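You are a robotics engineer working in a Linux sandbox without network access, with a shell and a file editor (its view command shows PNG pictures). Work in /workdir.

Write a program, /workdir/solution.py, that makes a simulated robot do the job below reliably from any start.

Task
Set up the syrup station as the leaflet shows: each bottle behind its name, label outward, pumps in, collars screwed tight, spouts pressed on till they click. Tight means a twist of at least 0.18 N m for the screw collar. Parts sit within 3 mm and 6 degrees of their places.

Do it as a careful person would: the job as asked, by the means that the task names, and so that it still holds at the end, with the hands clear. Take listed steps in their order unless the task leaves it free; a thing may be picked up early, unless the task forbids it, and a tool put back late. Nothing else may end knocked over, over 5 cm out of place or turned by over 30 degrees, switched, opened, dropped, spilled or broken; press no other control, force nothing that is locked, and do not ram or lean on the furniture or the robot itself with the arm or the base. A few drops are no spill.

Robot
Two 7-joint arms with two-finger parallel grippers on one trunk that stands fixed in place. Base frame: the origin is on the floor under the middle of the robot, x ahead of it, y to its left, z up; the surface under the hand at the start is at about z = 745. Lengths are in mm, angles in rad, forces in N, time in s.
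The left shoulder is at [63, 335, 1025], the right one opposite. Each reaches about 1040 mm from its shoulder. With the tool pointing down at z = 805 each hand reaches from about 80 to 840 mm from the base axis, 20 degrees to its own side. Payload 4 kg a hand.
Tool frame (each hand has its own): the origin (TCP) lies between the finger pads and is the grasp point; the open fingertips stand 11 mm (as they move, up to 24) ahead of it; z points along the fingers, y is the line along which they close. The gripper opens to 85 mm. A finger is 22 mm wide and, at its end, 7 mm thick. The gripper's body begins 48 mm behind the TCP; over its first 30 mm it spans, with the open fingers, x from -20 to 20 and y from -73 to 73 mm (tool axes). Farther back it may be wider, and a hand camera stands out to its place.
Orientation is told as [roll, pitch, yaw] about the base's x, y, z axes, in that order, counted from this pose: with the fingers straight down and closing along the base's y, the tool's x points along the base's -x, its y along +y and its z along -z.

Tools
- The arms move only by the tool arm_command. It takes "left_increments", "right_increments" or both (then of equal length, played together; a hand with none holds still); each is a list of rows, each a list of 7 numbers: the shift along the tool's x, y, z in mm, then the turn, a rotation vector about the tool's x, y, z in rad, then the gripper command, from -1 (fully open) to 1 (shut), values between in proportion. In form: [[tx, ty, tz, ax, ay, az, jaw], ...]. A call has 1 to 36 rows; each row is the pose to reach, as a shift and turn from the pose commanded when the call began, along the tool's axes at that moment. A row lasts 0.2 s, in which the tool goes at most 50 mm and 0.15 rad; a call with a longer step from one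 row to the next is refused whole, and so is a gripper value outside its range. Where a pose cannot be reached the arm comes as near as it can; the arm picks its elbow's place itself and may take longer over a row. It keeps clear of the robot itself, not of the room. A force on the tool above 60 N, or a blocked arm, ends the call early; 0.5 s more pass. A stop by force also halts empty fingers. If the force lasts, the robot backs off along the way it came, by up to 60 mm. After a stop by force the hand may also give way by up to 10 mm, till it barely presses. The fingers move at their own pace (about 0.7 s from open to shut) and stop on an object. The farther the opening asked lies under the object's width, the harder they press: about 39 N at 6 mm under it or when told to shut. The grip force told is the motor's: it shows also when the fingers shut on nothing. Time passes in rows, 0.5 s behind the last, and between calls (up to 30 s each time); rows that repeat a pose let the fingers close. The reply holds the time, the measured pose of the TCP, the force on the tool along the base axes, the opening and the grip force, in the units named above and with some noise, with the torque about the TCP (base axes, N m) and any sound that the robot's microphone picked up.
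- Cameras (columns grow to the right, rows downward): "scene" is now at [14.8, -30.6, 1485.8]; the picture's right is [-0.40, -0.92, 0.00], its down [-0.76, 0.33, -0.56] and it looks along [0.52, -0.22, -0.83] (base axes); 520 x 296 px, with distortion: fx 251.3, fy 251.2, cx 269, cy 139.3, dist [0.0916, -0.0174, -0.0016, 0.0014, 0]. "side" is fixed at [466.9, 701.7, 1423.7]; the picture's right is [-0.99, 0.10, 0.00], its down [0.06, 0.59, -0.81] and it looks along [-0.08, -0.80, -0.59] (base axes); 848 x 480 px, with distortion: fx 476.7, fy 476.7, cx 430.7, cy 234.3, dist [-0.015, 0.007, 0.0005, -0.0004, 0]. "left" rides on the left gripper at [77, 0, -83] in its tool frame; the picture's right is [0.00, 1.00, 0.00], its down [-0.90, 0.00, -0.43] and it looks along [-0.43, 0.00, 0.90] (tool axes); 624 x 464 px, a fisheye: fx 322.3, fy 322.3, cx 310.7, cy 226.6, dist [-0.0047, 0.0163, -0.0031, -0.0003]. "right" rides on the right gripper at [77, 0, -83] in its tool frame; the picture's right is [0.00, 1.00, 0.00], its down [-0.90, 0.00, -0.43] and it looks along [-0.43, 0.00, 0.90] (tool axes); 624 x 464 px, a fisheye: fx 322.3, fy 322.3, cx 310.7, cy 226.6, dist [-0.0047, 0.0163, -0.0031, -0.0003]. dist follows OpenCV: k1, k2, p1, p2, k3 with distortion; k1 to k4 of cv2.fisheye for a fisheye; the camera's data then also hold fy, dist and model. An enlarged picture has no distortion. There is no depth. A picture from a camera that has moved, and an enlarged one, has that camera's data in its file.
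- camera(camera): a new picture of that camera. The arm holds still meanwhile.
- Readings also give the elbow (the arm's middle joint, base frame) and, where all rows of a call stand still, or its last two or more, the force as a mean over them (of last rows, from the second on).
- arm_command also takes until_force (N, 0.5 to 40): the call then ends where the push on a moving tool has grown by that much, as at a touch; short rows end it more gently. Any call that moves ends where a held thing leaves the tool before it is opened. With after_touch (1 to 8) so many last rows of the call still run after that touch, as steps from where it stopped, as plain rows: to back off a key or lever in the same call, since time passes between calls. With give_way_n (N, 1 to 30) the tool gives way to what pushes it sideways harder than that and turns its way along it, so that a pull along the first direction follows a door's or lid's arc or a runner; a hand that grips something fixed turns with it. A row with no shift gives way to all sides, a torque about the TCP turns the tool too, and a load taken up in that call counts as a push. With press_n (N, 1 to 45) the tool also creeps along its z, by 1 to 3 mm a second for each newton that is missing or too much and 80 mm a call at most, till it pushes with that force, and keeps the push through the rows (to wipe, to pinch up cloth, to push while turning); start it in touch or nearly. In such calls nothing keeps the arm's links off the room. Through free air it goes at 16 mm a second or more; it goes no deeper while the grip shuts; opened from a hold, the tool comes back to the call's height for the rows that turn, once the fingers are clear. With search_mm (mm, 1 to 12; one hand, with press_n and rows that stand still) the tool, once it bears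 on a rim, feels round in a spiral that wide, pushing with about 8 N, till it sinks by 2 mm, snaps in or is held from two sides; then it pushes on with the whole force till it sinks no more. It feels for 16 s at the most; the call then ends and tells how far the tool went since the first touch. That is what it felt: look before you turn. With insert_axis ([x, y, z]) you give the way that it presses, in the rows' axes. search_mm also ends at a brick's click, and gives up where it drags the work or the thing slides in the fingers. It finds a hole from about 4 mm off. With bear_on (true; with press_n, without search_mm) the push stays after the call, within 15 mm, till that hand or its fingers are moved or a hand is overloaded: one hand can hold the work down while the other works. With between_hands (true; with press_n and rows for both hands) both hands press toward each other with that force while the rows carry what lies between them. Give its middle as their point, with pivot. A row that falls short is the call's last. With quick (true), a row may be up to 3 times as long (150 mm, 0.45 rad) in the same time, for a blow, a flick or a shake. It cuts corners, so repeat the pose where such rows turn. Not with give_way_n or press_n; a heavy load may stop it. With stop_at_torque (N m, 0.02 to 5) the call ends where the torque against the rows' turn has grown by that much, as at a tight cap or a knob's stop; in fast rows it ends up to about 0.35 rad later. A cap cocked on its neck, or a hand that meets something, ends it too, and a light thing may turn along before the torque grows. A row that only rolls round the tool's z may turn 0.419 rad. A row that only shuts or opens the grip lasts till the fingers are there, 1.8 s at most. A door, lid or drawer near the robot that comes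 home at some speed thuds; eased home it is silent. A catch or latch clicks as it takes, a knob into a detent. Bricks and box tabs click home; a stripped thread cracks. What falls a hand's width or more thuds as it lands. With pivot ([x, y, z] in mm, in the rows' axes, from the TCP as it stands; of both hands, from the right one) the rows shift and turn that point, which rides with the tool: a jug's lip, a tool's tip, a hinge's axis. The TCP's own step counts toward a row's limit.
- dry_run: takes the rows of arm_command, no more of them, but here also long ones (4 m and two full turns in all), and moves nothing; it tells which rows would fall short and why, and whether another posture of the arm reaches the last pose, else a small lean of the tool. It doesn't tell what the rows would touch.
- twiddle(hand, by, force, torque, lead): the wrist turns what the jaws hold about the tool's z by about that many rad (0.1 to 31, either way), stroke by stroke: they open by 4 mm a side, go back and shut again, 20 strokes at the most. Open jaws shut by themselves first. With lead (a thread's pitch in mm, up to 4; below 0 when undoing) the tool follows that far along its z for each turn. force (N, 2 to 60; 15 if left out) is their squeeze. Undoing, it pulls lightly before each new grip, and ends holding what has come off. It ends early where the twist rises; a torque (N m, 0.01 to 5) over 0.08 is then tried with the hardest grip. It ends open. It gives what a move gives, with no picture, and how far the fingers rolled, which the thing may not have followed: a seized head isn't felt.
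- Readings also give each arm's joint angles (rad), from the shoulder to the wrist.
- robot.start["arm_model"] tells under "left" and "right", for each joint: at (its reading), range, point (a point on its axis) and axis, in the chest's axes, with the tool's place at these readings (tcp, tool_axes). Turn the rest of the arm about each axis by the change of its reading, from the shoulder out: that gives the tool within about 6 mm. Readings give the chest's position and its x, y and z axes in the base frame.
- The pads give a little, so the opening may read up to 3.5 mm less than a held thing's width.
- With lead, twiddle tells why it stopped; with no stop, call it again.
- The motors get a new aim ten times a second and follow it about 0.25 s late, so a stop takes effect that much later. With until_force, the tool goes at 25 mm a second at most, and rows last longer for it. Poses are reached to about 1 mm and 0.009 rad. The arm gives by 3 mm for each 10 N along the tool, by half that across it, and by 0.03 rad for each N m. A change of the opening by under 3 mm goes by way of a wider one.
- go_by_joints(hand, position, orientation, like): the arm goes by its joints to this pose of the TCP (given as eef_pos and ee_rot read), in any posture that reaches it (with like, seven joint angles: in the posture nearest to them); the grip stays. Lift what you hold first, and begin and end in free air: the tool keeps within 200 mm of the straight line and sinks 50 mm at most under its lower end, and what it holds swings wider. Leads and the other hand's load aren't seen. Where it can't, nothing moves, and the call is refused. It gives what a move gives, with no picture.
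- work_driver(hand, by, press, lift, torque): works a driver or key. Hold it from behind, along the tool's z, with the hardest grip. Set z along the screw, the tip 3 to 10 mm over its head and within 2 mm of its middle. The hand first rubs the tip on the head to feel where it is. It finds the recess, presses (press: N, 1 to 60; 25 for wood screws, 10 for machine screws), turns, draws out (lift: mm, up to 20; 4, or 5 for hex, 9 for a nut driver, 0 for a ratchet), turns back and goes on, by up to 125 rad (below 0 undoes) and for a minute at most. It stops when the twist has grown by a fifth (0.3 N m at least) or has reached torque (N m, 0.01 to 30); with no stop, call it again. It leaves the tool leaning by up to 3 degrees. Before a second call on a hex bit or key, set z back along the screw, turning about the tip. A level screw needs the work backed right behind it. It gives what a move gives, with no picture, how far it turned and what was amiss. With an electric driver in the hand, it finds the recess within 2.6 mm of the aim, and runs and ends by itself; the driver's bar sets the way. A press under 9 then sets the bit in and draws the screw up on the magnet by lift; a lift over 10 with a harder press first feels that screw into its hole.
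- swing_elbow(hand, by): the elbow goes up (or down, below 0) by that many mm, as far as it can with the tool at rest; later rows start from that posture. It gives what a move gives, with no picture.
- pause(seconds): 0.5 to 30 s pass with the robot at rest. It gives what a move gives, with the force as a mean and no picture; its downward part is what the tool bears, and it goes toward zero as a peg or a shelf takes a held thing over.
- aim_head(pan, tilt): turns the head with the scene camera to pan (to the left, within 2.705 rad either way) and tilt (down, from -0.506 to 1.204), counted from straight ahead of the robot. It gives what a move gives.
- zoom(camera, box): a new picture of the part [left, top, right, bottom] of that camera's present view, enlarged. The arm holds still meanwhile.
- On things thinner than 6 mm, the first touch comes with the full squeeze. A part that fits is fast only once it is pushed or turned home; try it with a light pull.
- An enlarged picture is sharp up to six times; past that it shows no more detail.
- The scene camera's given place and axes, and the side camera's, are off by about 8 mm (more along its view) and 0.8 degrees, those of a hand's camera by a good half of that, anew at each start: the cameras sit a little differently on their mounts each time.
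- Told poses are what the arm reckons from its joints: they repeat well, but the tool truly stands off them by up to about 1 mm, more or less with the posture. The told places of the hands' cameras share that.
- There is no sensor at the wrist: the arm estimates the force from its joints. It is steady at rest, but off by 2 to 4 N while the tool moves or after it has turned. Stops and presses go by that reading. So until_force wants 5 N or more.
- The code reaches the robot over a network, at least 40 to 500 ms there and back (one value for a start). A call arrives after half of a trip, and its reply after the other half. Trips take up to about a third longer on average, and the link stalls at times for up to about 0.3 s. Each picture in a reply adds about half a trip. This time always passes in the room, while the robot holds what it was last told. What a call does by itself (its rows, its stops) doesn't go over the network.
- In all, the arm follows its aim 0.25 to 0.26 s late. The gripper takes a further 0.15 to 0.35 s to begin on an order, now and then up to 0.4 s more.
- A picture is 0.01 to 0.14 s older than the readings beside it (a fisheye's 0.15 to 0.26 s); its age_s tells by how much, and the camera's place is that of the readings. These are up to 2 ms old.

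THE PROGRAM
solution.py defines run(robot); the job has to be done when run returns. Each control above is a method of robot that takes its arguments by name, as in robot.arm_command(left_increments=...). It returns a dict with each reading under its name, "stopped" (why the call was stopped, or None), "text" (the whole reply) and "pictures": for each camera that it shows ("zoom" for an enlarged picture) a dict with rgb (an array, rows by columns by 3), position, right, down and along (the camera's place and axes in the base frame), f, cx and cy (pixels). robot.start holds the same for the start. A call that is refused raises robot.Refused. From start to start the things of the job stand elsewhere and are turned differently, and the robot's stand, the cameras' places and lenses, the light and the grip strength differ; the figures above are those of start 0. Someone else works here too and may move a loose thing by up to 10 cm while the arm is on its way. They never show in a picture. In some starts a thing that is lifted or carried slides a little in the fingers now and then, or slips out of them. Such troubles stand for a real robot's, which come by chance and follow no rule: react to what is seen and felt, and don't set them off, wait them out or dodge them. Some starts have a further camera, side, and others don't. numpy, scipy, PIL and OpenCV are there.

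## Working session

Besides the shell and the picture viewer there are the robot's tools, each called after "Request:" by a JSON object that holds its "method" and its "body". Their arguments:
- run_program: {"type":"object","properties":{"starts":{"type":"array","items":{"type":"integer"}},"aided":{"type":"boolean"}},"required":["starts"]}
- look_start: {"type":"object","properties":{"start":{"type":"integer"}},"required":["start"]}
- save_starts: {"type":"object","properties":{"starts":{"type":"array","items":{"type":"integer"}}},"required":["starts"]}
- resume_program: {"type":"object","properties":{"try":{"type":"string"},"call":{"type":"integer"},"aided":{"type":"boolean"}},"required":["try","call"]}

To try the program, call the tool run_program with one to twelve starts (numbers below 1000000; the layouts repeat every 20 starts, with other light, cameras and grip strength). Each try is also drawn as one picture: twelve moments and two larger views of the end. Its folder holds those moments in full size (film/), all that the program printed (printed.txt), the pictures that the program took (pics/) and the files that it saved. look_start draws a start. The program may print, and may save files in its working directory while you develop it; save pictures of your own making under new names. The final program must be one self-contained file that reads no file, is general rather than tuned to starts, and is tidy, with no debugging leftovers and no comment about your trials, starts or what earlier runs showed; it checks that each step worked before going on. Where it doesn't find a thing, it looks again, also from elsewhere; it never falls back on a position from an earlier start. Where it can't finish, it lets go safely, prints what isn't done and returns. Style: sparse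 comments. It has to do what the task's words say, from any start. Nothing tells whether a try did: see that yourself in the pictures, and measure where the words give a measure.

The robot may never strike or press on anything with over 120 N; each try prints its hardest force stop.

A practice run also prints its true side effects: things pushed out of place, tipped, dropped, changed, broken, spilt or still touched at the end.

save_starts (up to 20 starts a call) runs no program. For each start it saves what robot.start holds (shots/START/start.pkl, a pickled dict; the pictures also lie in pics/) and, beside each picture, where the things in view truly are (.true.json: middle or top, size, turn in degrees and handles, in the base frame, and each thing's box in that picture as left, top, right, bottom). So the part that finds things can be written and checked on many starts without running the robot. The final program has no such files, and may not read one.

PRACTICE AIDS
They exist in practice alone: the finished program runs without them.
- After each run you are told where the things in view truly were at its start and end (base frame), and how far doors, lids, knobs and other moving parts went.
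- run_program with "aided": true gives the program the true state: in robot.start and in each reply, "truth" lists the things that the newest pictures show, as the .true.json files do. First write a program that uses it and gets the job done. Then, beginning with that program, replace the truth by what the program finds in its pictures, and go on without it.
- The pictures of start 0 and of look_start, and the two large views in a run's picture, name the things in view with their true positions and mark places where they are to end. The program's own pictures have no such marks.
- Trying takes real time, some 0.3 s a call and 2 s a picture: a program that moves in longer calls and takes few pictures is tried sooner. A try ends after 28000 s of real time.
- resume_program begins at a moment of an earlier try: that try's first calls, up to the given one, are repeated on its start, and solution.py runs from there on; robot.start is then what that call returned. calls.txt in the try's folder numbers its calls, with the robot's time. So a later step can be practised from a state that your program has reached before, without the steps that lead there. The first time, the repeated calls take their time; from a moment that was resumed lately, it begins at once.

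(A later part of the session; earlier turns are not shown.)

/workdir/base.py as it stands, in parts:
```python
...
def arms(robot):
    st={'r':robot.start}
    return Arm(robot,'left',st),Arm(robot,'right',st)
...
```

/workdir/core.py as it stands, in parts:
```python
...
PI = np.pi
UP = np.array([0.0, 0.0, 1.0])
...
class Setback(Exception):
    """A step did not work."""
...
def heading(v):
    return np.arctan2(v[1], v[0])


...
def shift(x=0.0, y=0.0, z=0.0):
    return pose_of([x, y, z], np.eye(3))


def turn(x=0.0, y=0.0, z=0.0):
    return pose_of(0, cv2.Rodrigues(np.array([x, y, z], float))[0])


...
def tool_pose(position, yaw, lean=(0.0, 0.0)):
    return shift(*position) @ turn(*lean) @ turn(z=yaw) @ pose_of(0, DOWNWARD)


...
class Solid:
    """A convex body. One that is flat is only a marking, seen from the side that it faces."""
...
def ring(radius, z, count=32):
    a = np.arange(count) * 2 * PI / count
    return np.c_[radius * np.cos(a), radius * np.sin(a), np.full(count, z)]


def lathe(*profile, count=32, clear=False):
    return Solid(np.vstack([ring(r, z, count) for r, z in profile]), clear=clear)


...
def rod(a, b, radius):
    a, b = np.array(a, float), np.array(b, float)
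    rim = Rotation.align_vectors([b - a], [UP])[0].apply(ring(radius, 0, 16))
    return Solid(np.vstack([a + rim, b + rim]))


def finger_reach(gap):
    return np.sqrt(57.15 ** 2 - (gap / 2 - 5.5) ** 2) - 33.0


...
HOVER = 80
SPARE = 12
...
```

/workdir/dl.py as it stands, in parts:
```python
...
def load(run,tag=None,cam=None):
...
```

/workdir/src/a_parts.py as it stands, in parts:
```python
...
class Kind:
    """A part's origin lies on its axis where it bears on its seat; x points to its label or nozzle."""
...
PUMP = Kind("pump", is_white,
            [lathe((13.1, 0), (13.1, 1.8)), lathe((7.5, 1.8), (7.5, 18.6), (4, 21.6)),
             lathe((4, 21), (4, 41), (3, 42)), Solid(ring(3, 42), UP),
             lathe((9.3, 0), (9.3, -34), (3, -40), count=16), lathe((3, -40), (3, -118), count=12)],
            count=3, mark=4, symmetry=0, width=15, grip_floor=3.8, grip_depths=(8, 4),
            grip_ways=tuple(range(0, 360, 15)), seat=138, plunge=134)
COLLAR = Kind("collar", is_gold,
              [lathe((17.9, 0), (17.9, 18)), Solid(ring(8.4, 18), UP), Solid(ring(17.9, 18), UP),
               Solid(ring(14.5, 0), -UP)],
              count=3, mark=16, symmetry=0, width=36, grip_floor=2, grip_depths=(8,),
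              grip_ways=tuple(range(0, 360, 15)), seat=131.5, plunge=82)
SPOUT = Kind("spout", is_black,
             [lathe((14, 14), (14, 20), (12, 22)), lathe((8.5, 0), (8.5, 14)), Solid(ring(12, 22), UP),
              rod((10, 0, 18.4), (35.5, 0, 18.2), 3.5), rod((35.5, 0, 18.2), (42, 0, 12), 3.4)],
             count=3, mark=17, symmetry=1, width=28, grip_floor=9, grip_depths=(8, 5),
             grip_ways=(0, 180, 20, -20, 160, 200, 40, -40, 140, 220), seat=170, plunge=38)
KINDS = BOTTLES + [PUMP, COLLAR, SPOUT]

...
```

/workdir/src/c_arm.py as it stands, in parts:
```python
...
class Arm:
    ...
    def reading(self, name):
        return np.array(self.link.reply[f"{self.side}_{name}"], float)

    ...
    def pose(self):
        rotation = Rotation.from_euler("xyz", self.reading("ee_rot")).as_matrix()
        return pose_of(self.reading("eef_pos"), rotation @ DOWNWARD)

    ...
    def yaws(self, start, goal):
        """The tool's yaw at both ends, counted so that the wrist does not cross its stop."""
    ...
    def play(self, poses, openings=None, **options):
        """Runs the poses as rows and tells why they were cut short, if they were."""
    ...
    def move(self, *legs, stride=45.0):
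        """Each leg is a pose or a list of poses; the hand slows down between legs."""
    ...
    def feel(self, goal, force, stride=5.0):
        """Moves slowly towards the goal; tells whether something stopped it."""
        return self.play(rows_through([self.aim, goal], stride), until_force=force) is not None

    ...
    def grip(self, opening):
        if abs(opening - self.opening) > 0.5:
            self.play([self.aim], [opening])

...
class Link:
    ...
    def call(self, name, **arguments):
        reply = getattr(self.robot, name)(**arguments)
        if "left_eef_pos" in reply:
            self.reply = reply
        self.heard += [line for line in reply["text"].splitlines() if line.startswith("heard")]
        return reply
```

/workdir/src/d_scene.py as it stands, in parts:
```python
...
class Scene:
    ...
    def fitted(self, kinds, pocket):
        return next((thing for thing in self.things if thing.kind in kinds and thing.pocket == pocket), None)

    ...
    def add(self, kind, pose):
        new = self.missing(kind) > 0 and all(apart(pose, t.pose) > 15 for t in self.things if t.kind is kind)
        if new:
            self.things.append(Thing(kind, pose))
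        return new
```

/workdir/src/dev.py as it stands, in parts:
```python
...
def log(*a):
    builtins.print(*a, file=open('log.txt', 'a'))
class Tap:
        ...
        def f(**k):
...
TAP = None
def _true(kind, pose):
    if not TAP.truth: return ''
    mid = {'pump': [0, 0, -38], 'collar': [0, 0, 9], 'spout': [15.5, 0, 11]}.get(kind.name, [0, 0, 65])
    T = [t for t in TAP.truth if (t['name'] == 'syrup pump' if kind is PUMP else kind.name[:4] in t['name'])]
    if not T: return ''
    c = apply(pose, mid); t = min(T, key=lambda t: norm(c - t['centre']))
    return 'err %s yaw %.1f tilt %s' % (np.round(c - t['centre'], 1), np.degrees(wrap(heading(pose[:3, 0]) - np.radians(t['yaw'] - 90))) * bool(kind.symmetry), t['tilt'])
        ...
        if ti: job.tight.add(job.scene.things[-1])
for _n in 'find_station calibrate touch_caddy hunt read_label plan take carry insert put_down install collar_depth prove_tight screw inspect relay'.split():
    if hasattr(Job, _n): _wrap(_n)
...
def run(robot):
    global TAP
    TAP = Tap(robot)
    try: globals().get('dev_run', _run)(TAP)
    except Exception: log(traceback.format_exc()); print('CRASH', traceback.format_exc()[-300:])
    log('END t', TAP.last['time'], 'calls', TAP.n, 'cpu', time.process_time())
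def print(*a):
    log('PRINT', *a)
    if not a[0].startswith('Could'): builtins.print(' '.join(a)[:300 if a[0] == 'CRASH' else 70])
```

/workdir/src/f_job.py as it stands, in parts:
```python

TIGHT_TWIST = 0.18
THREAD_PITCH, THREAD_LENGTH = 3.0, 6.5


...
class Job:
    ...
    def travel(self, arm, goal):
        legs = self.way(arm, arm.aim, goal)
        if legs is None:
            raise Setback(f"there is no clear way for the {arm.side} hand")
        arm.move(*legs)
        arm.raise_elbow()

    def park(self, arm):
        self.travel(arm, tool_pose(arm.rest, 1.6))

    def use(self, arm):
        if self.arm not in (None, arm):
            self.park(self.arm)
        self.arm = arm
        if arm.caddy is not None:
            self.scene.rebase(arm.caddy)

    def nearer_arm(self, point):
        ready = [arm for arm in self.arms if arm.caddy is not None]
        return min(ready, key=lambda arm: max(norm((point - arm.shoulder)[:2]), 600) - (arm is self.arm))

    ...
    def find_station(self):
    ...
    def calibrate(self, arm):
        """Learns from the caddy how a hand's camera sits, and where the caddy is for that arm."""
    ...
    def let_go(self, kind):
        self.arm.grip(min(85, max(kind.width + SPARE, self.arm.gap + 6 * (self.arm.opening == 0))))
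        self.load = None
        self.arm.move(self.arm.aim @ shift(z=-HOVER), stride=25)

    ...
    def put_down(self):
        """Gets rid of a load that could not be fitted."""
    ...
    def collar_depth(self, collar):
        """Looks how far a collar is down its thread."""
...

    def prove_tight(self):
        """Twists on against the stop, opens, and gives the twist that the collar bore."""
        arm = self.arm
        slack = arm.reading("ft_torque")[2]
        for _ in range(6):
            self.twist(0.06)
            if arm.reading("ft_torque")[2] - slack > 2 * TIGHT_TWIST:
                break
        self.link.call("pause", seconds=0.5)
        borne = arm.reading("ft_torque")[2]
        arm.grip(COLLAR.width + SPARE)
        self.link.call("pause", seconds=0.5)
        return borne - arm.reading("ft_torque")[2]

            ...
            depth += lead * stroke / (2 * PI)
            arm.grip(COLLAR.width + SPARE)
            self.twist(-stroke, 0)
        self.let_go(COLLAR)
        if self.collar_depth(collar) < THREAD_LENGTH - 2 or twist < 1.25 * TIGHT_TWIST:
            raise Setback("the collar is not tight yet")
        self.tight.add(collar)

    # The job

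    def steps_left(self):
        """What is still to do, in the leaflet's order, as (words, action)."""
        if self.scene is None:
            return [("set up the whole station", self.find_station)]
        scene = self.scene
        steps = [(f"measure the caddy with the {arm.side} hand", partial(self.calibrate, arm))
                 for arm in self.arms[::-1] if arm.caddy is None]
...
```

```bash
cd /workdir && python - <<'EOF'
import re
p='src/a_parts.py'; s=open(p).read()
old=s[s.index('SPOUT = Kind('):s.index('KINDS = ')]
new='''SPOUT = Kind("spout", is_black,
             [lathe((14, 13.7), (14, 20), (12, 22)), lathe((9.8, 0), (9.8, 14)), Solid(ring(12, 22), UP),
              rod((10, 0, 18.4), (34.2, 0, 17.8), 3.5), rod((34.2, 0, 17.8), (40, 0, 12.2), 3.4)],
             count=3, mark=17, symmetry=1, width=28, grip_floor=6, grip_depths=(11, 8),
             grip_ways=(0, 180, 20, -20, 160, 200, 40, -40, 140, 220), seat=170, plunge=38)
'''
s=s.replace(old,new); open(p,'w').write(s)
p='src/f_job.py'; s=open(p).read()
old=s[s.index('    def prove_tight'):s.index('    # The job')]
new='''    def stroke(self, lead):
        """Grips the collar, turns it and opens; gives the twist that it bore at the end."""
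        arm = self.arm
        arm.grip(0)
        if abs(arm.gap - COLLAR.width) > 3:
            self.let_go(COLLAR)
            raise Setback("the fingers did not close on the collar")
        if self.twist(STROKE, lead, stop_at_torque=0.6):
            self.twist(0.25, 0, 0.1)  # the hand has given way after the stop
        self.link.call("pause", seconds=0.5)
        borne = arm.reading("ft_torque")[2]
        arm.grip(COLLAR.width + SPARE)
        self.link.call("pause", seconds=0.5)
        return borne - arm.reading("ft_torque")[2]

    def screw(self, pocket):
        collar = self.scene.fitted([COLLAR], pocket)
        self.use(self.nearer_arm(collar.mark))
        arm, twist = self.arm, 0

        def stance(lift):
            height = lift + 1.5 + finger_reach(COLLAR.width)
            return tool_pose(collar.pose[:3, 3] + height * UP, heading(collar.mark - arm.shoulder) + 0.6 + STROKE)

        arm.grip(COLLAR.width + SPARE)
        self.travel(arm, stance(60))
        depth = self.collar_depth(collar)
        arm.feel(stance(0), 12)
        for _ in range(6):
            sink = np.clip(THREAD_LENGTH + 0.5 - depth, 0, THREAD_PITCH * STROKE / (2 * PI))
            twist = self.stroke(sink * 2 * PI / STROKE)
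            depth, collar.pose = depth + sink, shift(z=-sink) @ collar.pose
            if twist > SURE_TWIST:
                break
            arm.play([tool_pose(stance(0)[:3, 3], yaw) for yaw in np.linspace(*arm.yaws(arm.aim, stance(0)), 16)])
        self.let_go(COLLAR)
        if self.collar_depth(collar) < THREAD_LENGTH - 2 or twist < SURE_TWIST:
            raise Setback("the collar is not tight yet")
        self.tight.add(collar)

'''
s=s.replace(old,new)
s=s.replace('''TIGHT_TWIST = 0.18
THREAD_PITCH, THREAD_LENGTH = 3.0, 6.5
''','''SURE_TWIST = 0.18 + 0.09  # what is asked, and a margin for the noise of the reading
THREAD_PITCH, THREAD_LENGTH, STROKE = 3.0, 6.5, 3.75
''')
open(p,'w').write(s)
p='src/dev.py'; s=open(p).read()
s=s.replace("prove_tight","stroke").replace("'spout': [15.5, 0, 11]","'spout': [14.7, 0, 11]")
s=s.replace("    log('END t', TAP.last['time'], 'calls', TAP.n, 'cpu', time.process_time())","    import resource\n    log('END t', TAP.last['time'], 'calls', TAP.n, 'cpu', time.process_time(), 'MB', resource.getrusage(0).ru_maxrss // 1024)")
open(p,'w').write(s)
EOF
cat > src/x_strip.py <<'EOF'
def dev_run(tap):
    job = Job(tap); job.find_station()
    for a in job.arms[::-1]: job.calibrate(a)
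    def retry(f, *a):
        for _ in range(4):
            try:
                if job.load: job.put_down()
                return f(*a)
            except Setback as e: log('setback', e)
    retry(job.install, job.names[2], [2]); retry(job.install, PUMP, [2]); retry(job.install, COLLAR, [2]); retry(job.screw, 2)
    arm = job.arm; top = arm.aim
    arm.move(top @ turn(z=0.0))
    arm.feel(arm.aim @ shift(z=HOVER), 12)
    arm.grip(0); tap.pause(seconds=0.5); job.link.reply = tap.last; z = arm.reading('ft_torque')[2]; out = []
    for i in range(14):
        job.twist(-0.04, 0); job.link.call('pause', seconds=0.5); out.append(arm.reading('ft_torque')[2] - z)
    log('UNDO', np.array(out)); out = []
    for i in range(16):
        job.twist(0.06, 0); job.link.call('pause', seconds=0.5); out.append(arm.reading('ft_torque')[2] - z)
    log('REDO', np.array(out))
    for tq in (0.5, 1.0, 3.0):
        r = job.link.call('twiddle', hand=arm.side, by=2.5, force=60, torque=tq, lead=3)
        log('TW', tq, r['text'][:2000].replace('\n', ' | ')[-500:])
    arm.aim = arm.pose; arm.opening = arm.gap; job.let_go(COLLAR)
    job.collar_depth(job.scene.fitted([COLLAR], 2))
    retry(job.install, SPOUT, [2]); job.park(job.arm)
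EOF
./mk dev src/x_strip.py
```

```text
1427 core.py
```

Request:
{"method": "run_program", "body": {"starts": [0,2,4,6], "aided": true}}

```text
start 0: the program ran to its end; ended at 535 s after 278 calls; force stops 0; side effects: none; picture: runs/012_start0/film.png
truly, at the start (base frame, mm): caramel syrup bottle middle [419.0, 132.0, 822.0], turned -170.0 degrees; syrup pump middle [525.0, -320.0, 845.0], turned -90.0 degrees; mint syrup bottle middle [510.0, 80.0, 822.0], turned -102.0 degrees; syrup pump middle [525.0, -375.0, 845.0], turned -90.0 degrees; raspberry syrup bottle middle [365.0, 65.0, 822.0], turned -85.0 degrees; syrup pump middle [525.0, -430.0, 845.0], turned -90.0 degrees; screw collar middle [430.0, -295.0, 766.0], turned -90.0 degrees; pump spout middle [345.0, -295.0, 768.0], turned -90.0 degrees; screw collar middle [430.0, -363.0, 766.0], turned -90.0 degrees; pump spout middle [345.0, -363.0, 768.0], turned -90.0 degrees; screw collar middle [430.0, -431.0, 766.0], turned -90.0 degrees; pump spout middle [345.0, -431.0, 768.0], turned -90.0 degrees; syrup caddy middle [475.0, -125.0, 775.0], turned -90.0 degrees; teal parts board middle [435.0, -125.0, 814.0], turned -90.0 degrees; syrup station leaflet middle [717.0, 127.0, 878.0], turned -95.0 degrees
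truly, at the end (base frame, mm): caramel syrup bottle middle [419.0, 132.0, 822.0], turned -170.0 degrees; syrup pump middle [475.0, -205.0, 857.0], turned -100.0 degrees; mint syrup bottle middle [510.0, 80.0, 822.0], turned -102.0 degrees; syrup pump middle [525.0, -375.0, 845.0], turned -90.0 degrees; raspberry syrup bottle middle [475.0, -205.0, 830.0], turned -92.0 degrees; syrup pump middle [525.0, -430.0, 845.0], turned -90.0 degrees; screw collar middle [475.0, -205.0, 891.0], turned -95.0 degrees; pump spout middle [459.0, -205.0, 938.0], turned -90.0 degrees; screw collar middle [430.0, -363.0, 766.0], turned -90.0 degrees; pump spout middle [345.0, -363.0, 768.0], turned -90.0 degrees; screw collar middle [430.0, -431.0, 766.0], turned -90.0 degrees; pump spout middle [345.0, -431.0, 768.0], turned -90.0 degrees

start 2: the program ran to its end; ended at 714 s after 328 calls; force stops 0; side effects: none; picture: runs/012_start2/film.png
truly, at the start (base frame, mm): caramel syrup bottle middle [408.0, 369.0, 822.0], turned -76.0 degrees; syrup pump middle [525.0, -120.0, 845.0], turned -90.0 degrees; mint syrup bottle middle [496.0, 294.0, 822.0], turned -102.0 degrees; syrup pump middle [525.0, -175.0, 845.0], turned -90.0 degrees; raspberry syrup bottle middle [357.0, 284.0, 822.0], turned -95.0 degrees; syrup pump middle [525.0, -230.0, 845.0], turned -90.0 degrees; screw collar middle [430.0, -95.0, 766.0], turned -90.0 degrees; pump spout middle [337.0, -90.0, 768.0], turned 2.0 degrees; screw collar middle [430.0, -163.0, 766.0], turned -90.0 degrees; pump spout middle [345.0, -163.0, 768.0], turned -90.0 degrees; screw collar middle [430.0, -231.0, 766.0], turned -90.0 degrees; pump spout middle [345.0, -231.0, 768.0], turned -90.0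 degrees; syrup caddy middle [475.0, 75.0, 775.0], turned -90.0 degrees; teal parts board middle [435.0, 75.0, 814.0], turned -90.0 degrees; syrup station leaflet middle [703.0, 257.0, 878.0], turned -89.0 degrees
truly, at the end (base frame, mm): caramel syrup bottle middle [408.0, 369.0, 822.0], turned -76.0 degrees; syrup pump middle [474.0, -5.0, 857.0], turned -101.0 degrees; mint syrup bottle middle [496.0, 294.0, 822.0], turned -102.0 degrees; syrup pump middle [525.0, -175.0, 845.0], turned -90.0 degrees; raspberry syrup bottle middle [474.0, -5.0, 830.0], turned -92.0 degrees; syrup pump middle [525.0, -230.0, 845.0], turned -90.0 degrees; screw collar middle [474.0, -5.0, 891.0], turned -26.0 degrees; pump spout middle [458.0, -5.0, 938.0], turned -90.0 degrees; screw collar middle [430.0, -163.0, 766.0], turned -90.0 degrees; pump spout middle [345.0, -163.0, 768.0], turned -90.0 degrees; screw collar middle [430.0, -231.0, 766.0], turned -90.0 degrees; pump spout middle [345.0, -231.0, 768.0], turned -90.0 degrees

start 4: the program ran to its end; ended at 583 s after 293 calls; force stops 0; side effects: none; picture: runs/012_start4/film.png
truly, at the start (base frame, mm): caramel syrup bottle middle [515.0, 160.0, 822.0], turned -82.0 degrees; syrup pump middle [625.0, -320.0, 845.0], turned -90.0 degrees; mint syrup bottle middle [610.0, 80.0, 822.0], turned -102.0 degrees; syrup pump middle [625.0, -375.0, 845.0], turned -90.0 degrees; raspberry syrup bottle middle [478.0, 53.0, 822.0], turned 69.0 degrees; syrup pump middle [625.0, -430.0, 845.0], turned -90.0 degrees; screw collar middle [530.0, -295.0, 766.0], turned -90.0 degrees; pump spout middle [445.0, -295.0, 768.0], turned -90.0 degrees; screw collar middle [530.0, -363.0, 766.0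], turned -90.0 degrees; pump spout middle [445.0, -363.0, 768.0], turned -90.0 degrees; screw collar middle [511.0, -426.0, 766.0], turned -90.0 degrees; pump spout middle [445.0, -431.0, 768.0], turned -90.0 degrees; syrup caddy middle [575.0, -125.0, 775.0], turned -90.0 degrees; teal parts board middle [535.0, -125.0, 814.0], turned -90.0 degrees; syrup station leaflet middle [860.0, 116.0, 878.0], turned -93.0 degrees
truly, at the end (base frame, mm): caramel syrup bottle middle [515.0, 160.0, 822.0], turned -82.0 degrees; syrup pump middle [574.0, -204.0, 857.0], turned -87.0 degrees; mint syrup bottle middle [610.0, 80.0, 822.0], turned -102.0 degrees; syrup pump middle [625.0, -375.0, 845.0], turned -90.0 degrees; raspberry syrup bottle middle [575.0, -205.0, 830.0], turned -92.0 degrees; syrup pump middle [625.0, -430.0, 845.0], turned -90.0 degrees; screw collar middle [575.0, -205.0, 891.0], turned -98.0 degrees; pump spout middle [559.0, -204.0, 938.0], turned -90.0 degrees; screw collar middle [530.0, -363.0, 766.0], turned -90.0 degrees; pump spout middle [445.0, -363.0, 768.0], turned -90.0 degrees; screw collar middle [511.0, -426.0, 766.0], turned -90.0 degrees; pump spout middle [445.0, -431.0, 768.0], turned -90.0 degrees

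start 6: the program ran to its end; ended at 623 s after 285 calls; force stops 0; side effects: none; picture: runs/012_start6/film.png
truly, at the start (base frame, mm): caramel syrup bottle middle [465.0, 210.0, 822.0], turned -82.0 degrees; syrup pump middle [575.0, -270.0, 845.0], turned -90.0 degrees; mint syrup bottle middle [560.0, 130.0, 822.0], turned -102.0 degrees; syrup pump middle [575.0, -325.0, 845.0], turned -90.0 degrees; raspberry syrup bottle middle [404.0, 100.0, 822.0], turned 92.0 degrees; syrup pump middle [575.0, -380.0, 845.0], turned -90.0 degrees; screw collar middle [480.0, -245.0, 766.0], turned -90.0 degrees; pump spout middle [387.0, -247.0, 768.0], turned -30.0 degrees; screw collar middle [480.0, -313.0, 766.0], turned -90.0 degrees; pump spout middle [395.0, -313.0, 768.0], turned -90.0 degrees; screw collar middle [480.0, -381.0, 766.0], turned -90.0 degrees; pump spout middle [395.0, -381.0, 768.0], turned -90.0 degrees; syrup caddy middle [525.0, -75.0, 775.0], turned -90.0 degrees; teal parts board middle [485.0, -75.0, 814.0], turned -90.0 degrees; syrup station leaflet middle [811.0, 190.0, 878.0], turned -92.0 degrees
truly, at the end (base frame, mm): caramel syrup bottle middle [465.0, 210.0, 822.0], turned -82.0 degrees; syrup pump middle [525.0, -155.0, 857.0], turned -95.0 degrees; mint syrup bottle middle [560.0, 130.0, 822.0], turned -102.0 degrees; syrup pump middle [575.0, -325.0, 845.0], turned -90.0 degrees; raspberry syrup bottle middle [525.0, -155.0, 830.0], turned -92.0 degrees; syrup pump middle [575.0, -380.0, 845.0], turned -90.0 degrees; screw collar middle [525.0, -155.0, 891.0], turned -76.0 degrees; pump spout middle [510.0, -157.0, 938.0], turned -84.0 degrees; screw collar middle [480.0, -313.0, 766.0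], turned -90.0 degrees; pump spout middle [395.0, -313.0, 768.0], turned -90.0 degrees; screw collar middle [480.0, -381.0, 766.0], turned -90.0 degrees; pump spout middle [395.0, -381.0, 768.0], turned -90.0 degrees
```

```bash
cd /workdir; for s in 0 2 4 6; do echo == $s; grep -E "stroke|UNDO|REDO|collar_depth|etback|SETBACK|END|^TW" runs/012_start$s/log.txt | sed -E 's/left_.*chest/.../; s/cpu [0-9.]*$//' | cut -c1-330; done; grep -i spou runs/012_start6/log.txt | cut -c1-150
```

```text
== 0
#157-158 t316 collar_depth (coll[ 475. -205.  888.]) -> 0.52 
#159-164 t330 stroke (3.00) -> 0.13 
#165-170 t344 stroke (3.00) -> -0.02 
#171-176 t359 stroke (3.00) -> 0.02 
#177-183 t373 stroke (1.86) -> 0.13 
#184-190 t385 stroke (0.00) -> 0.36 
#191-192 t387 collar_depth (coll[ 475. -205.  882.]) -> 6.79 
UNDO [-0.13 -0.34 -0.36 -0.26 -0.31 -0.34 -0.25 -0.12 -0.24 -0.27 -0.27 -0.28 -0.2  -0.19]
REDO [-0.17 -0.13 -0.06 -0.02  0.04  0.12  0.07  0.06  0.25  0.37  0.28  0.52  0.27  0.17  0.19  0.17]
TW 0.5 t_force: [1.1, -0.6, -0.5] | right_mean force: [0.72, -0.13, -0.68] | right_ft_torque: [0.1, -0.1, 0.07] | right_finger_gap: 53.6 | right_grip_force: 0.1 | right_joint angles: [-0.019, 0.49, -0.443, 1.761, 0.253, 0.941, -0.44] | right_elbow: [255.9, -339.8, 1396.8] | chest position: [0.1, -0.1, 1024.7] | chest axes: [[1.0
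TW 1.0 8.2, 904.9] | right_ee_rot: [-0.002, -0.003, 0.726] | right_ft_force: [-0.7, 0.9, 1.1] | right_mean force: [-1.61, 1.62, 0.72] | right_ft_torque: [-0.23, -0.06, -0.03] | right_finger_gap: 52.8 | right_grip_force: 0.0 | right_joint angles: [0.588, 0.457, 0.429, 1.794, -0.23, 0.935, -2.477] | right_elbow: [220.1, -231.0, 14
TW 3.0 4, -204.0, 906.4] | right_ee_rot: [0.0, -0.007, 0.363] | right_ft_force: [0.2, 2.3, 0.8] | right_mean force: [-0.48, 1.94, 1.3] | right_ft_torque: [-0.49, 0.04, -0.25] | right_finger_gap: 53.9 | right_grip_force: 0.1 | right_joint angles: [0.899, 0.569, 0.915, 1.789, -0.52, 1.038, -2.567] | right_elbow: [209.8, -154.1, 13
#260-261 t503 collar_depth (coll[ 475. -204.  882.]) -> 6.33 
END t 534.7 calls 278 cpu 42.627827661 MB 307
== 2
#101-102 t194 collar_depth (coll[475.  -6. 888.]) -> 1.00 
#103-108 t208 stroke (3.00) -> -0.01 
#109-114 t222 stroke (3.00) -> -0.13 
#115-120 t238 stroke (3.00) -> -0.05 
#121-126 t254 stroke (1.06) -> 0.15 
#127-132 t271 stroke (0.00) -> 0.16 
#133-138 t287 stroke (0.00) -> 0.07 
#140-141 t293 collar_depth (coll[475.  -5. 881.]) -> 7.38 
#100-141 t293 screw (2) SETBACK the collar is not tight yet
setback the collar is not tight yet
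#142-143 t295 collar_depth (coll[475.  -5. 882.]) -> 6.42 
#144-149 t310 stroke (0.97) -> 0.05 
#150-155 t327 stroke (0.00) -> 0.03 
#156-161 t344 stroke (0.00) -> 0.23 
#162-167 t360 stroke (0.00) -> 0.14 
#168-173 t376 stroke (0.00) -> 0.24 
#174-179 t392 stroke (0.00) -> 0.17 
#181-182 t398 collar_depth (coll[474.  -5. 881.]) -> 7.10 
#141-182 t398 screw (2) SETBACK the collar is not tight yet
setback the collar is not tight yet
#183-184 t400 collar_depth (coll[474.  -5. 882.]) -> 6.48 
#185-190 t414 stroke (0.87) -> -0.02 
#191-196 t430 stroke (0.00) -> 0.22 
#197-202 t446 stroke (0.00) -> 0.13 
#203-208 t463 stroke (0.00) -> 0.21 
#209-214 t480 stroke (0.00) -> 0.22 
#215-220 t497 stroke (0.00) -> 0.10 
#222-223 t504 collar_depth (coll[474.  -5. 881.]) -> 7.29 
#182-223 t504 screw (2) SETBACK the collar is not tight yet
setback the collar is not tight yet
#225-226 t508 collar_depth (coll[474.  -5. 882.]) -> 6.87 
#227-232 t523 stroke (0.22) -> 0.28 
#233-234 t525 collar_depth (coll[475.  -5. 881.]) -> 7.06 
UNDO [-0.05 -0.17 -0.05 -0.11 -0.24 -0.47 -0.36 -0.29 -0.18 -0.14 -0.21 -0.27 -0.25 -0.09]
REDO [ 0.12  0.3   0.22  0.09  0.04  0.17  0.13  0.08  0.18  0.09 -0.01 -0.07  0.04  0.12 -0.03  0.12]
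TW 0.5 .9, 1065.6] | right_ee_rot: [-0.005, -0.002, 1.597] | right_ft_force: [-0.5, -0.6, -0.5] | right_mean force: [-0.5, -0.57, -0.58] | right_ft_torque: [0.02, 0.0, 0.06] | right_finger_gap: 85.1 | right_grip_force: 0.1 | right_joint angles: [0.475, -0.206, 0.581, 1.946, 0.113, 1.363, -1.471] | right_elbow: [-10.1, -372.9, 14
TW 1.0  1065.6] | right_ee_rot: [-0.005, -0.002, 1.597] | right_ft_force: [-0.1, -1.1, -0.4] | right_mean force: [-0.09, -1.13, -0.35] | right_ft_torque: [0.07, -0.06, 0.05] | right_finger_gap: 85.1 | right_grip_force: 0.1 | right_joint angles: [0.475, -0.206, 0.581, 1.946, 0.113, 1.363, -1.471] | right_elbow: [-10.1, -372.9, 14
TW 3.0 9, 1065.6] | right_ee_rot: [-0.005, -0.002, 1.597] | right_ft_force: [0.2, -1.5, -0.4] | right_mean force: [0.21, -1.53, -0.41] | right_ft_torque: [0.19, 0.06, -0.01] | right_finger_gap: 85.1 | right_grip_force: 0.1 | right_joint angles: [0.475, -0.206, 0.581, 1.946, 0.113, 1.363, -1.471] | right_elbow: [-10.1, -372.9, 14
#302-303 t671 collar_depth (coll[475.  -5. 881.]) -> 7.13 
END t 714.2 calls 328 cpu 22.017112445 MB 265
== 4
#164-165 t348 collar_depth (coll[ 576. -204.  888.]) -> 0.27 
#166-171 t362 stroke (3.00) -> -0.02 
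#172-177 t375 stroke (3.00) -> 0.00 
#178-183 t389 stroke (3.00) -> -0.07 
#184-190 t402 stroke (2.28) -> 0.21 
#191-197 t414 stroke (0.00) -> 0.24 
#198-204 t426 stroke (0.00) -> 0.34 
#206-207 t428 collar_depth (coll[ 575. -204.  882.]) -> 6.64 
UNDO [-0.08 -0.36 -0.34 -0.17 -0.27 -0.18 -0.11 -0.15 -0.2  -0.28 -0.23 -0.18 -0.07 -0.12]
REDO [0.   0.   0.07 0.15 0.14 0.52 0.28 0.29 0.26 0.1  0.14 0.36 0.38 0.31 0.34 0.33]
TW 0.5 -208.6, 906.1] | right_ee_rot: [0.002, 0.002, 0.878] | right_ft_force: [2.6, -2.7, 0.4] | right_mean force: [1.47, -2.3, 0.01] | right_ft_torque: [0.05, 0.4, -0.16] | right_finger_gap: 53.6 | right_grip_force: 0.1 | right_joint angles: [0.424, 0.648, 0.333, 1.429, -0.223, 1.103, -2.316] | right_elbow: [295.0, -230.0, 1358
TW 1.0 02.9, 906.3] | right_ee_rot: [0.014, 0.0, 0.516] | right_ft_force: [1.8, -0.6, -1.1] | right_mean force: [1.98, -0.49, -0.9] | right_ft_torque: [-0.35, 0.42, -0.08] | right_finger_gap: 52.7 | right_grip_force: 0.1 | right_joint angles: [0.548, 0.689, 0.559, 1.412, -0.393, 1.155, -2.555] | right_elbow: [293.8, -194.9, 1347
TW 3.0 .0, 906.7] | right_ee_rot: [0.009, 0.002, 0.146] | right_ft_force: [2.9, -0.3, -0.9] | right_mean force: [3.07, -0.65, -1.01] | right_ft_torque: [-0.36, 0.58, 0.01] | right_finger_gap: 52.7 | right_grip_force: 0.2 | right_joint angles: [0.609, 0.705, 0.668, 1.426, -0.461, 1.171, -2.871] | right_elbow: [290.2, -178.0, 1342
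#275-276 t552 collar_depth (coll[ 576. -204.  882.]) -> 6.57 
END t 583.4 calls 293 cpu 46.505254889 MB 322
== 6
#170-171 t374 collar_depth (coll[ 525. -156.  888.]) -> 0.69 
#172-177 t388 stroke (3.00) -> 0.10 
#178-183 t403 stroke (3.00) -> 0.09 
#184-189 t418 stroke (3.00) -> 0.06 
#190-196 t432 stroke (1.57) -> 0.30 
#198-199 t434 collar_depth (coll[ 525. -155.  882.]) -> 6.42 
UNDO [ 0.03 -0.35 -0.19 -0.15 -0.11 -0.17 -0.17 -0.14  0.03 -0.03  0.03 -0.05  0.03 -0.09]
REDO [ 0.   -0.11  0.15  0.11  0.08 -0.05  0.08  0.26  0.25  0.16  0.39  0.38  0.46  0.33  0.46  0.29]
TW 0.5 : [-2.1, -0.2, -0.3] | right_mean force: [-2.44, -0.63, -0.37] | right_ft_torque: [0.03, -0.27, -0.07] | right_finger_gap: 54.0 | right_grip_force: 0.2 | right_joint angles: [0.581, 0.583, 0.37, 1.555, -0.241, 1.047, -1.347] | right_elbow: [259.1, -207.1, 1374.8] | chest position: [-0.1, 0.0, 1024.8] | chest axes: [[1.0, 
TW 1.0 53.9, 907.1] | right_ee_rot: [0.0, -0.01, 1.569] | right_ft_force: [-3.0, -0.1, -1.3] | right_mean force: [-2.83, -0.4, -1.61] | right_ft_torque: [0.06, -0.39, -0.08] | right_finger_gap: 53.6 | right_grip_force: 0.2 | right_joint angles: [0.707, 0.609, 0.569, 1.56, -0.37, 1.077, -1.616] | right_elbow: [249.9, -177.0, 1368
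TW 3.0 , 907.8] | right_ee_rot: [0.002, -0.016, 1.204] | right_ft_force: [-3.3, -0.2, -0.9] | right_mean force: [-3.03, -0.13, -0.69] | right_ft_torque: [-0.04, -0.3, -0.12] | right_finger_gap: 53.6 | right_grip_force: 0.0 | right_joint angles: [0.738, 0.616, 0.63, 1.569, -0.412, 1.08, -1.939] | right_elbow: [247.1, -168.9, 1365
#267-268 t589 collar_depth (coll[ 525. -155.  882.]) -> 6.53 
END t 622.7 calls 285 cpu 45.845999752 MB 324
     found#23 spou [ 409.9 -313.   757.2]/0 err [0.2 0.1 0.2] yaw -0.3 tilt 0
     found#23 spou [ 395.3 -233.8  757.2]/0 err [1.1 0.3 0.2] yaw 0.9 tilt 0
     found#23 spou [ 409.4 -381.3  757.2]/0 err [-0.3  0.   0.2] yaw -1.2 tilt 0
#268-268 t589 hunt ((spou))  cpu 0.0
#268-268 t589 plan (spou[ 395. -234.  757.] [ 524.3 -155.4  927.2]/0) -> (r [ 0.   0.  29.5]/180 [  0.  80. 170.]/0) cpu 0.2
     near#272 spou 0.76 moved [-0.2 -1.2  0. ] err [ 0.7 -0.8  0.2] yaw -0.1 tilt 0
#268-274 t604 take (spou[ 395. -235.  757.] r [ 0.   0.  29.5]/180)  cpu 0.6
     held#276 spou 0.62 [-0.   0.  31.1] d [ 0.3  2.5 -1.5] [-0.2  2.8  3.4] err [-1.2 -0.4  0.4] yaw -5.4 tilt 5
     held#278 spou 0.60 [ 0.6  0.7 31.1] d [0.6 0.7 0. ] [ 0.  -0.6  0.9] err [ 0.2  0.4 -0.1] yaw -6.3 tilt 4
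     near#284 spou 0.83 moved [-0.4  0.   0. ] err [-0.4 -0.4  0.2] yaw 0.3 tilt 0
#268-284 t619 install (spou (2))  cpu 1.4
```

```bash
cd /workdir && for r in runs/012*; do echo $r $(grep -o "arm_command [lr].*gap [0-9.]* [0-9.]*" $r/calls.log | awk '{print $2,$NF}' | sort -k2 -n -r | awk '!s[$1]++'); grep -E "insert|take" $r/log.txt | cut -c1-100; grep twiddle $r/calls.log | sed -E 's/p \[.*q7//' | cut -c1-420; done
```

```text
runs/012_start0 r 39.9 l 31.6
#78-84 t184 take (rasp[365.  66. 757.] r [ 0.   0.  90.1]/180)  cpu 0.7
#94-98 t204 insert ([ 474.6 -204.6  765. ]/0 2)  cpu 0.0
#118-124 t263 take (pump[ 525. -319.  883.] r [ 0.   0.  27.9]/180)  cpu 0.6
#134-139 t284 insert ([ 474.6 -204.6  895. ]/0 2)  cpu 0.1
#140-146 t295 take (coll[ 430. -295.  757.] r [ 0.   0.  24.8]/180)  cpu 0.6
#150-155 t309 insert ([ 474.6 -204.6  888.5]/0 2)  cpu 0.2
#261-267 t518 take (spou[ 360. -295.  757.] r [ 0.   0.  29.5]/180)  cpu 0.7
#271-276 t531 insert ([ 474.6 -204.6  927. ]/0 2)  cpu 0.1
257 twiddle r t 471.9 {'hand': 'right', 'by': 2.5, 'force': 60, 'torque': 0.5, 'lead': 3}  -0.44 ['fingers rolled: 0.035', 'strokes: 2', 'stopped: the twist at the wrist rose to the torque asked for']
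258 twiddle r t 481.7 {'hand': 'right', 'by': 2.5, 'force': 60, 'torque': 1.0, 'lead': 3}  -2.477 ['fingers rolled: 2.496', 'strokes: 2']
259 twiddle r t 501.4 {'hand': 'right', 'by': 2.5, 'force': 60, 'torque': 3.0, 'lead': 3}  -2.567 ['fingers rolled: 2.496', 'strokes: 2']
runs/012_start2 l 21.7 r 17.0
#45-51 t110 take (rasp[357. 285. 757.] l [ 0.   0.  90.1]/180)  cpu 0.3
#59-63 t128 insert ([474.9  -4.1 765. ]/0 2)  cpu 0.0
#64-70 t139 take (pump[ 525. -119.  883.] l [-2.4 -0.  29.5]/170)  cpu 0.3
#78-83 t160 insert ([474.9  -4.1 895. ]/0 2)  cpu 0.1
#84-90 t173 take (coll[430. -94. 757.] l [ 0.   0.  24.8]/180)  cpu 0.3
#94-99 t190 insert ([474.9  -4.1 888.5]/0 2)  cpu 0.2
#303-309 t686 take (spou[336. -74. 757.] l [ 0.   0.  29.5]/180)  cpu 0.4
#313-326 t710 insert ([474.9  -4.1 927. ]/0 2)  cpu 0.6
299 twiddle l t 622.7 {'hand': 'left', 'by': 2.5, 'force': 60, 'torque': 0.5, 'lead': 3}  2.892 ['fingers rolled: 2.496', 'strokes: 2']
300 twiddle l t 650.6 {'hand': 'left', 'by': 2.5, 'force': 60, 'torque': 1.0, 'lead': 3}  2.304 ['fingers rolled: 2.496', 'strokes: 3']
301 twiddle l t 669.4 {'hand': 'left', 'by': 2.5, 'force': 60, 'torque': 3.0, 'lead': 3}  2.608 ['fingers rolled: 2.496', 'strokes: 2']
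runs/012_start4 r 40.7 l 23.5
#81-87 t204 take (rasp[478.  53. 757.] r [ 0.   0.  90.1]/180)  cpu 0.9
#97-101 t227 insert ([ 575.5 -204.1  764.8]/0 2)  cpu 0.0
#123-129 t294 take (pump[ 626. -319.  883.] r [ 0.   0.  27.9]/180)  cpu 0.7
#137-142 t313 insert ([ 575.5 -204.1  894.8]/0 2)  cpu 0.1
#143-149 t324 take (coll[ 531. -294.  757.] r [ 0.   0.  24.8]/180)  cpu 0.2
#157-162 t342 insert ([ 575.5 -204.1  888.3]/0 2)  cpu 0.2
#276-282 t567 take (spou[ 460. -295.  757.] r [ 0.   0.  29.5]/180)  cpu 0.2
#286-291 t580 insert ([ 575.5 -204.1  926.8]/0 2)  cpu 0.1
272 twiddle r t 509.1 {'hand': 'right', 'by': 2.5, 'force': 60, 'torque': 0.5, 'lead': 3}  -2.316 ['fingers rolled: 2.496', 'strokes: 2']
273 twiddle r t 531.2 {'hand': 'right', 'by': 2.5, 'force': 60, 'torque': 1.0, 'lead': 3}  -2.555 ['fingers rolled: 2.496', 'strokes: 2']
274 twiddle r t 549.8 {'hand': 'right', 'by': 2.5, 'force': 60, 'torque': 3.0, 'lead': 3}  -2.871 ['fingers rolled: 2.496', 'strokes: 2']
runs/012_start6 r 35.4 l 34.9
#80-86 t204 take (rasp[403. 100. 756.] l [14.7  0.  90.5]/170)  cpu 0.9
#102-110 t242 insert ([ 523.8 -154.7  764.3]/0 2)  cpu 0.3
#132-139 t316 take (pump[ 575. -269.  883.] r [ 0.   0.  27.9]/180)  cpu 0.7
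#147-152 t338 insert ([ 524.3 -155.4  895.2]/0 2)  cpu 0.2
#153-159 t351 take (coll[ 481. -245.  757.] r [ 0.   0.  24.8]/180)  cpu 0.8
#163-168 t367 insert ([ 524.3 -155.4  888.7]/0 2)  cpu 0.2
#268-274 t604 take (spou[ 395. -235.  757.] r [ 0.   0.  29.5]/180)  cpu 0.6
#278-283 t619 insert ([ 524.3 -155.4  927.2]/0 2)  cpu 0.1
264 twiddle r t 545.3 {'hand': 'right', 'by': 2.5, 'force': 60, 'torque': 0.5, 'lead': 3}  -1.347 ['fingers rolled: 2.286', 'strokes: 4', 'stopped: the twist at the wrist rose to the torque asked for']
265 twiddle r t 567.5 {'hand': 'right', 'by': 2.5, 'force': 60, 'torque': 1.0, 'lead': 3}  -1.616 ['fingers rolled: 2.496', 'strokes: 3']
266 twiddle r t 586.7 {'hand': 'right', 'by': 2.5, 'force': 60, 'torque': 3.0, 'lead': 3}  -1.939 ['fingers rolled: 2.496', 'strokes: 3']
```

```bash
cd /workdir && ./cl 012_start2 156 180; ./cl 012_start0 177 190
```

```text
156 l t 331.5  p [474.6 -5.1 905.9] y-2.622 F [0.9 -0.7 -0.8] Tz 0.07 gap 48.1 0.1 q7 -0.716
157 l t 333.6  p [474.9 -4.9 905.8] y-2.623 F [1.1 0.0 0.7] Tz 0.02 gap 35.2 20.4 q7 -0.714
158 l t 340.5 {T0.6} p [474.8 -4.9 905.6] y-0.079 F [-3.7 -1.6 -1.8] Tz 0.03 gap 36.1 21.1 q7 2.515
159 pause r t 341.7 {seconds: 0.5} p [298.8 -388.9 1065.6] y1.597 F [-1.0 -2.0 -0.1] Tz -0.08 gap 85.1 0.0 q7 -1.471
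160 l t 343.0  p [474.8 -4.9 905.6] y-0.087 F [-3.3 -2.1 -3.2] Tz -0.29 gap 48.3 0.1 q7 2.522
161 pause r t 344.2 {seconds: 0.5} p [298.8 -388.9 1065.6] y1.597 F [-0.9 -1.9 -0.3] Tz -0.08 gap 85.1 0.0 q7 -1.471
162 l t 348.4  p [475.1 -4.9 905.8] y-2.621 F [1.1 -0.3 -0.5] Tz 0.04 gap 48.1 0.0 q7 -0.712
163 l t 349.9  p [475.0 -4.9 905.8] y-2.621 F [-0.1 -0.4 -0.3] Tz 0.01 gap 35.2 21.1 q7 -0.714
164 l t 356.4 {T0.6} p [475.0 -4.9 905.6] y-0.08 F [-4.0 0.6 -1.3] Tz -0.19 gap 36.1 21.0 q7 2.546
165 pause r t 357.6 {seconds: 0.5} p [298.8 -388.9 1065.6] y1.597 F [-0.5 -2.1 -0.4] Tz 0.05 gap 85.1 0.0 q7 -1.471
166 l t 359.3  p [475.0 -5.0 905.5] y-0.089 F [-3.6 0.8 -2.3] Tz -0.3 gap 48.1 0.0 q7 2.55
167 pause r t 360.5 {seconds: 0.5} p [298.8 -388.9 1065.6] y1.597 F [-0.5 -2.0 -0.3] Tz 0.12 gap 85.1 0.2 q7 -1.471
168 l t 364.7  p [474.3 -5.1 905.6] y-2.622 F [1.2 0.5 0.5] Tz -0.08 gap 48.1 0.1 q7 -0.691
169 l t 366.2  p [474.7 -5.1 905.9] y-2.62 F [0.8 -0.7 1.4] Tz 0.0 gap 35.2 20.6 q7 -0.693
170 l t 372.3 {T0.6} p [474.6 -5.2 905.7] y-0.078 F [-3.8 1.0 -1.8] Tz -0.19 gap 36.1 20.7 q7 2.552
171 pause r t 373.5 {seconds: 0.5} p [298.8 -388.9 1065.6] y1.597 F [-0.1 -1.5 -0.1] Tz 0.05 gap 85.1 0.1 q7 -1.471
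172 l t 375.0  p [474.6 -5.2 905.7] y-0.087 F [-4.3 -0.9 -2.6] Tz -0.34 gap 48.1 0.0 q7 2.56
173 pause r t 376.2 {seconds: 0.5} p [298.8 -388.9 1065.6] y1.597 F [0.0 -1.5 -0.1] Tz 0.08 gap 85.1 0.1 q7 -1.471
174 l t 380.5  p [474.9 -5.0 905.6] y-2.62 F [-0.2 1.2 -1.4] Tz 0.15 gap 48.1 0.1 q7 -0.675
175 l t 382.3  p [475.6 -4.8 905.4] y-2.622 F [-1.4 1.3 -1.4] Tz -0.04 gap 35.6 20.8 q7 -0.674
176 l t 388.4 {T0.6} p [475.1 -5.2 905.4] y-0.075 F [-3.4 -1.6 -0.6] Tz -0.17 gap 36.1 21.4 q7 2.578
177 pause r t 389.6 {seconds: 0.5} p [298.8 -389.0 1065.6] y1.597 F [-0.8 -2.0 -0.6] Tz -0.03 gap 85.1 0.0 q7 -1.471
178 l t 390.9  p [475.1 -5.1 905.4] y-0.085 F [-3.9 0.3 -1.3] Tz -0.23 gap 48.1 0.0 q7 2.585
179 pause r t 392.1 {seconds: 0.5} p [298.8 -388.9 1065.6] y1.597 F [-0.9 -2.0 -0.4] Tz -0.01 gap 85.1 0.0 q7 -1.471
180 l t 396.5  p [474.8 -4.9 906.0] y-2.621 F [0.9 0.4 1.6] Tz -0.09 gap 48.1 0.1 q7 -0.651
177 r t 363.1  p [475.5 -203.5 907.4] y-1.623 F [1.1 -1.3 0.7] Tz 0.13 gap 48.1 0.0 q7 0.733
178 r t 364.3  p [475.6 -203.6 907.4] y-1.627 F [1.6 -0.7 0.7] Tz 0.2 gap 35.7 39.0 q7 0.733
179 r t 367.7 {T0.6} p [475.5 -204.9 906.5] y2.424 F [-0.9 -0.4 0.3] Tz -0.42 gap 36.0 38.7 q7 -1.155 [STOP13: the torque grew by the amount asked; the commanded pose is now the measured one
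180 r t 369.1  p [475.7 -205.2 906.6] y2.198 F [-1.1 -2.1 -0.5] Tz 0.02 gap 35.7 38.8 q7 -1.346
181 pause r t 370.2 {seconds: 0.5} p [475.7 -205.3 906.6] y2.198 F [-0.7 -2.8 -0.3] Tz 0.04 gap 35.7 39.0 q7 -1.347
182 r t 371.4  p [475.8 -205.1 906.7] y2.192 F [-0.8 0.1 -0.4] Tz -0.09 gap 48.7 0.0 q7 -1.351
183 pause r t 372.6 {seconds: 0.5} p [475.8 -205.2 906.6] y2.192 F [-1.2 0.1 0.0] Tz -0.09 gap 48.7 0.1 q7 -1.351
184 r t 376.5  p [475.7 -205.0 906.0] y-1.609 F [-0.9 -0.4 -1.0] Tz 0.01 gap 48.7 0.0 q7 0.761
185 r t 378.4  p [475.2 -205.0 905.9] y-1.608 F [-0.5 -1.3 -0.4] Tz 0.06 gap 36.0 38.4 q7 0.763
186 r t 380.3 {T0.6} p [474.8 -205.6 905.5] y-2.223 F [-0.1 0.0 0.2] Tz -0.17 gap 35.7 38.1 q7 0.262 [STOP4: the torque grew by the amount asked; the commanded pose is now the measured one]
187 r t 381.7  p [475.1 -205.1 905.4] y-2.463 F [-0.2 0.1 0.1] Tz 0.36 gap 36.0 37.9 q7 0.061
188 pause r t 382.8 {seconds: 0.5} p [475.0 -205.1 905.4] y-2.466 F [-0.7 0.4 0.6] Tz 0.31 gap 36.0 37.5 q7 0.059
189 r t 384.2  p [475.0 -205.1 905.5] y-2.475 F [-0.2 0.9 -0.2] Tz -0.04 gap 48.1 0.0 q7 0.052
190 pause r t 385.3 {seconds: 0.5} p [475.0 -205.1 905.4] y-2.475 F [-0.6 0.5 -0.6] Tz -0.05 gap 48.1 0.1 q7 0.052
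```

```bash
cd /workdir && cat > t9.py <<'EOF'
import pickle,glob,sys
for r in sys.argv[1:]:
    out=[];last={}
    for f in sorted(glob.glob(f'runs/{r}/rec/*.pkl')):
        d=pickle.load(open(f,'rb'))
        for t in d['truth'] or []:
            if 'collar' in t['name'] and 885<t['centre'][2]<900:
                k=round(t['centre'][1]/20)
                v=(t['centre'][2],t['yaw'])
                if last.get(k)!=v: out.append('#%s y%.0f z%s yaw%s'%(f[-7:-4],t['centre'][1],*v)); last[k]=v; ex=t
    print(r,out)
print(ex)
EOF
python t9.py 012_start{0,2,4,6} 011_start{0,16}; grep -v "^     " runs/012_start0/log.txt | cut -c1-150 | head -22
```

```text
012_start0 ['#156 y-205 z897.0 yaw-71.0', '#192 y-205 z891.0 yaw-92.0', '#261 y-205 z891.0 yaw-95.0']
012_start2 ['#100 y-5 z897.0 yaw-6.0', '#141 y-5 z891.0 yaw-25.0', '#182 y-5 z891.0 yaw-28.0', '#223 y-5 z891.0 yaw-29.0', '#303 y-5 z891.0 yaw-27.0', '#318 y-5 z891.0 yaw-26.0']
012_start4 ['#163 y-205 z897.0 yaw-74.0', '#207 y-205 z891.0 yaw-94.0', '#276 y-205 z891.0 yaw-98.0']
012_start6 ['#169 y-155 z897.0 yaw-53.0', '#199 y-155 z891.0 yaw-71.0', '#268 y-155 z891.0 yaw-76.0']
011_start0 ['#240 y-45 z897.0 yaw40.0', '#259 y-124 z897.0 yaw70.0', '#278 y-206 z897.0 yaw-121.0', '#306 y-205 z892.0 yaw-19.0', '#318 y-205 z891.0 yaw-135.0', '#346 y-125 z892.0 yaw163.0', '#359 y-125 z891.0 yaw56.0', '#379 y-45 z895.0 yaw145.0', '#399 y-45 z891.0 yaw29.0', '#410 y-45 z891.0 yaw21.0']
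011_start16 ['#198 y155 z897.0 yaw30.0', '#217 y75 z897.0 yaw-91.0', '#253 y-5 z897.0 yaw-112.0', '#281 y-5 z892.0 yaw-19.0', '#293 y-5 z891.0 yaw-128.0', '#318 y75 z891.0 yaw-108.0', '#341 y155 z891.0 yaw15.0', '#380 y75 z891.0 yaw-107.0']
{'name': 'screw collar', 'centre': [625.0, 75.0, 891.0], 'size': [36.0, 36.0, 18.0], 'yaw': -107.0, 'tilt': 0, 'foot_top_z': [882.0, 900.0]}
#2-7 t9 find_station ()  cpu 2.0
#16-20 t34 touch_caddy () -> -1.13 cpu 0.3
#20-39 t84 hunt ((pump))  cpu 9.1
#7-39 t84 calibrate (r)  cpu 12.9
#49-53 t114 touch_caddy () -> -0.77 cpu 0.1
#53-72 t160 hunt ((pump))  cpu 6.4
#39-72 t160 calibrate (l)  cpu 8.7
#72-72 t160 hunt ((mint cara rasp))  cpu 0.0
#72-78 t172 read_label (rasp[364.  66. 757.])  cpu 0.7
#78-78 t172 plan (rasp[364.  66. 757.] [ 474.6 -204.6  765. ]/0) -> (r [ 0.   0.  90.1]/180 [ 0. 80.  8.]/0) cpu 0.4
#78-84 t184 take (rasp[365.  66. 757.] r [ 0.   0.  90.1]/180)  cpu 0.7
#84-94 t197 carry ([ 474.6 -204.6  809. ]/0)  cpu 2.4
#94-98 t204 insert ([ 474.6 -204.6  765. ]/0 2)  cpu 0.0
#72-99 t204 install (rasp (2))  cpu 4.3
#99-118 t248 hunt ((pump))  cpu 6.3
#118-118 t248 plan (pump[ 525. -321.  883.] [ 474.6 -204.6  895. ]/0) -> (r [ 0.   0.  27.9]/180 [  0.  80. 138.]/0) cpu 0.4
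#118-124 t263 take (pump[ 525. -319.  883.] r [ 0.   0.  27.9]/180)  cpu 0.6
#124-134 t273 carry ([ 474.6 -204.6 1029. ]/0)  cpu 1.6
#134-139 t284 insert ([ 474.6 -204.6  895. ]/0 2)  cpu 0.1
#99-140 t284 install (pump (2))  cpu 9.2
#140-140 t284 hunt ((coll))  cpu 0.0
#140-140 t284 plan (coll[ 430. -295.  757.] [ 474.6 -204.6  888.5]/0) -> (r [ 0.   0.  24.8]/180 [  0.   80.  131.5]/0) cpu 0.4
```

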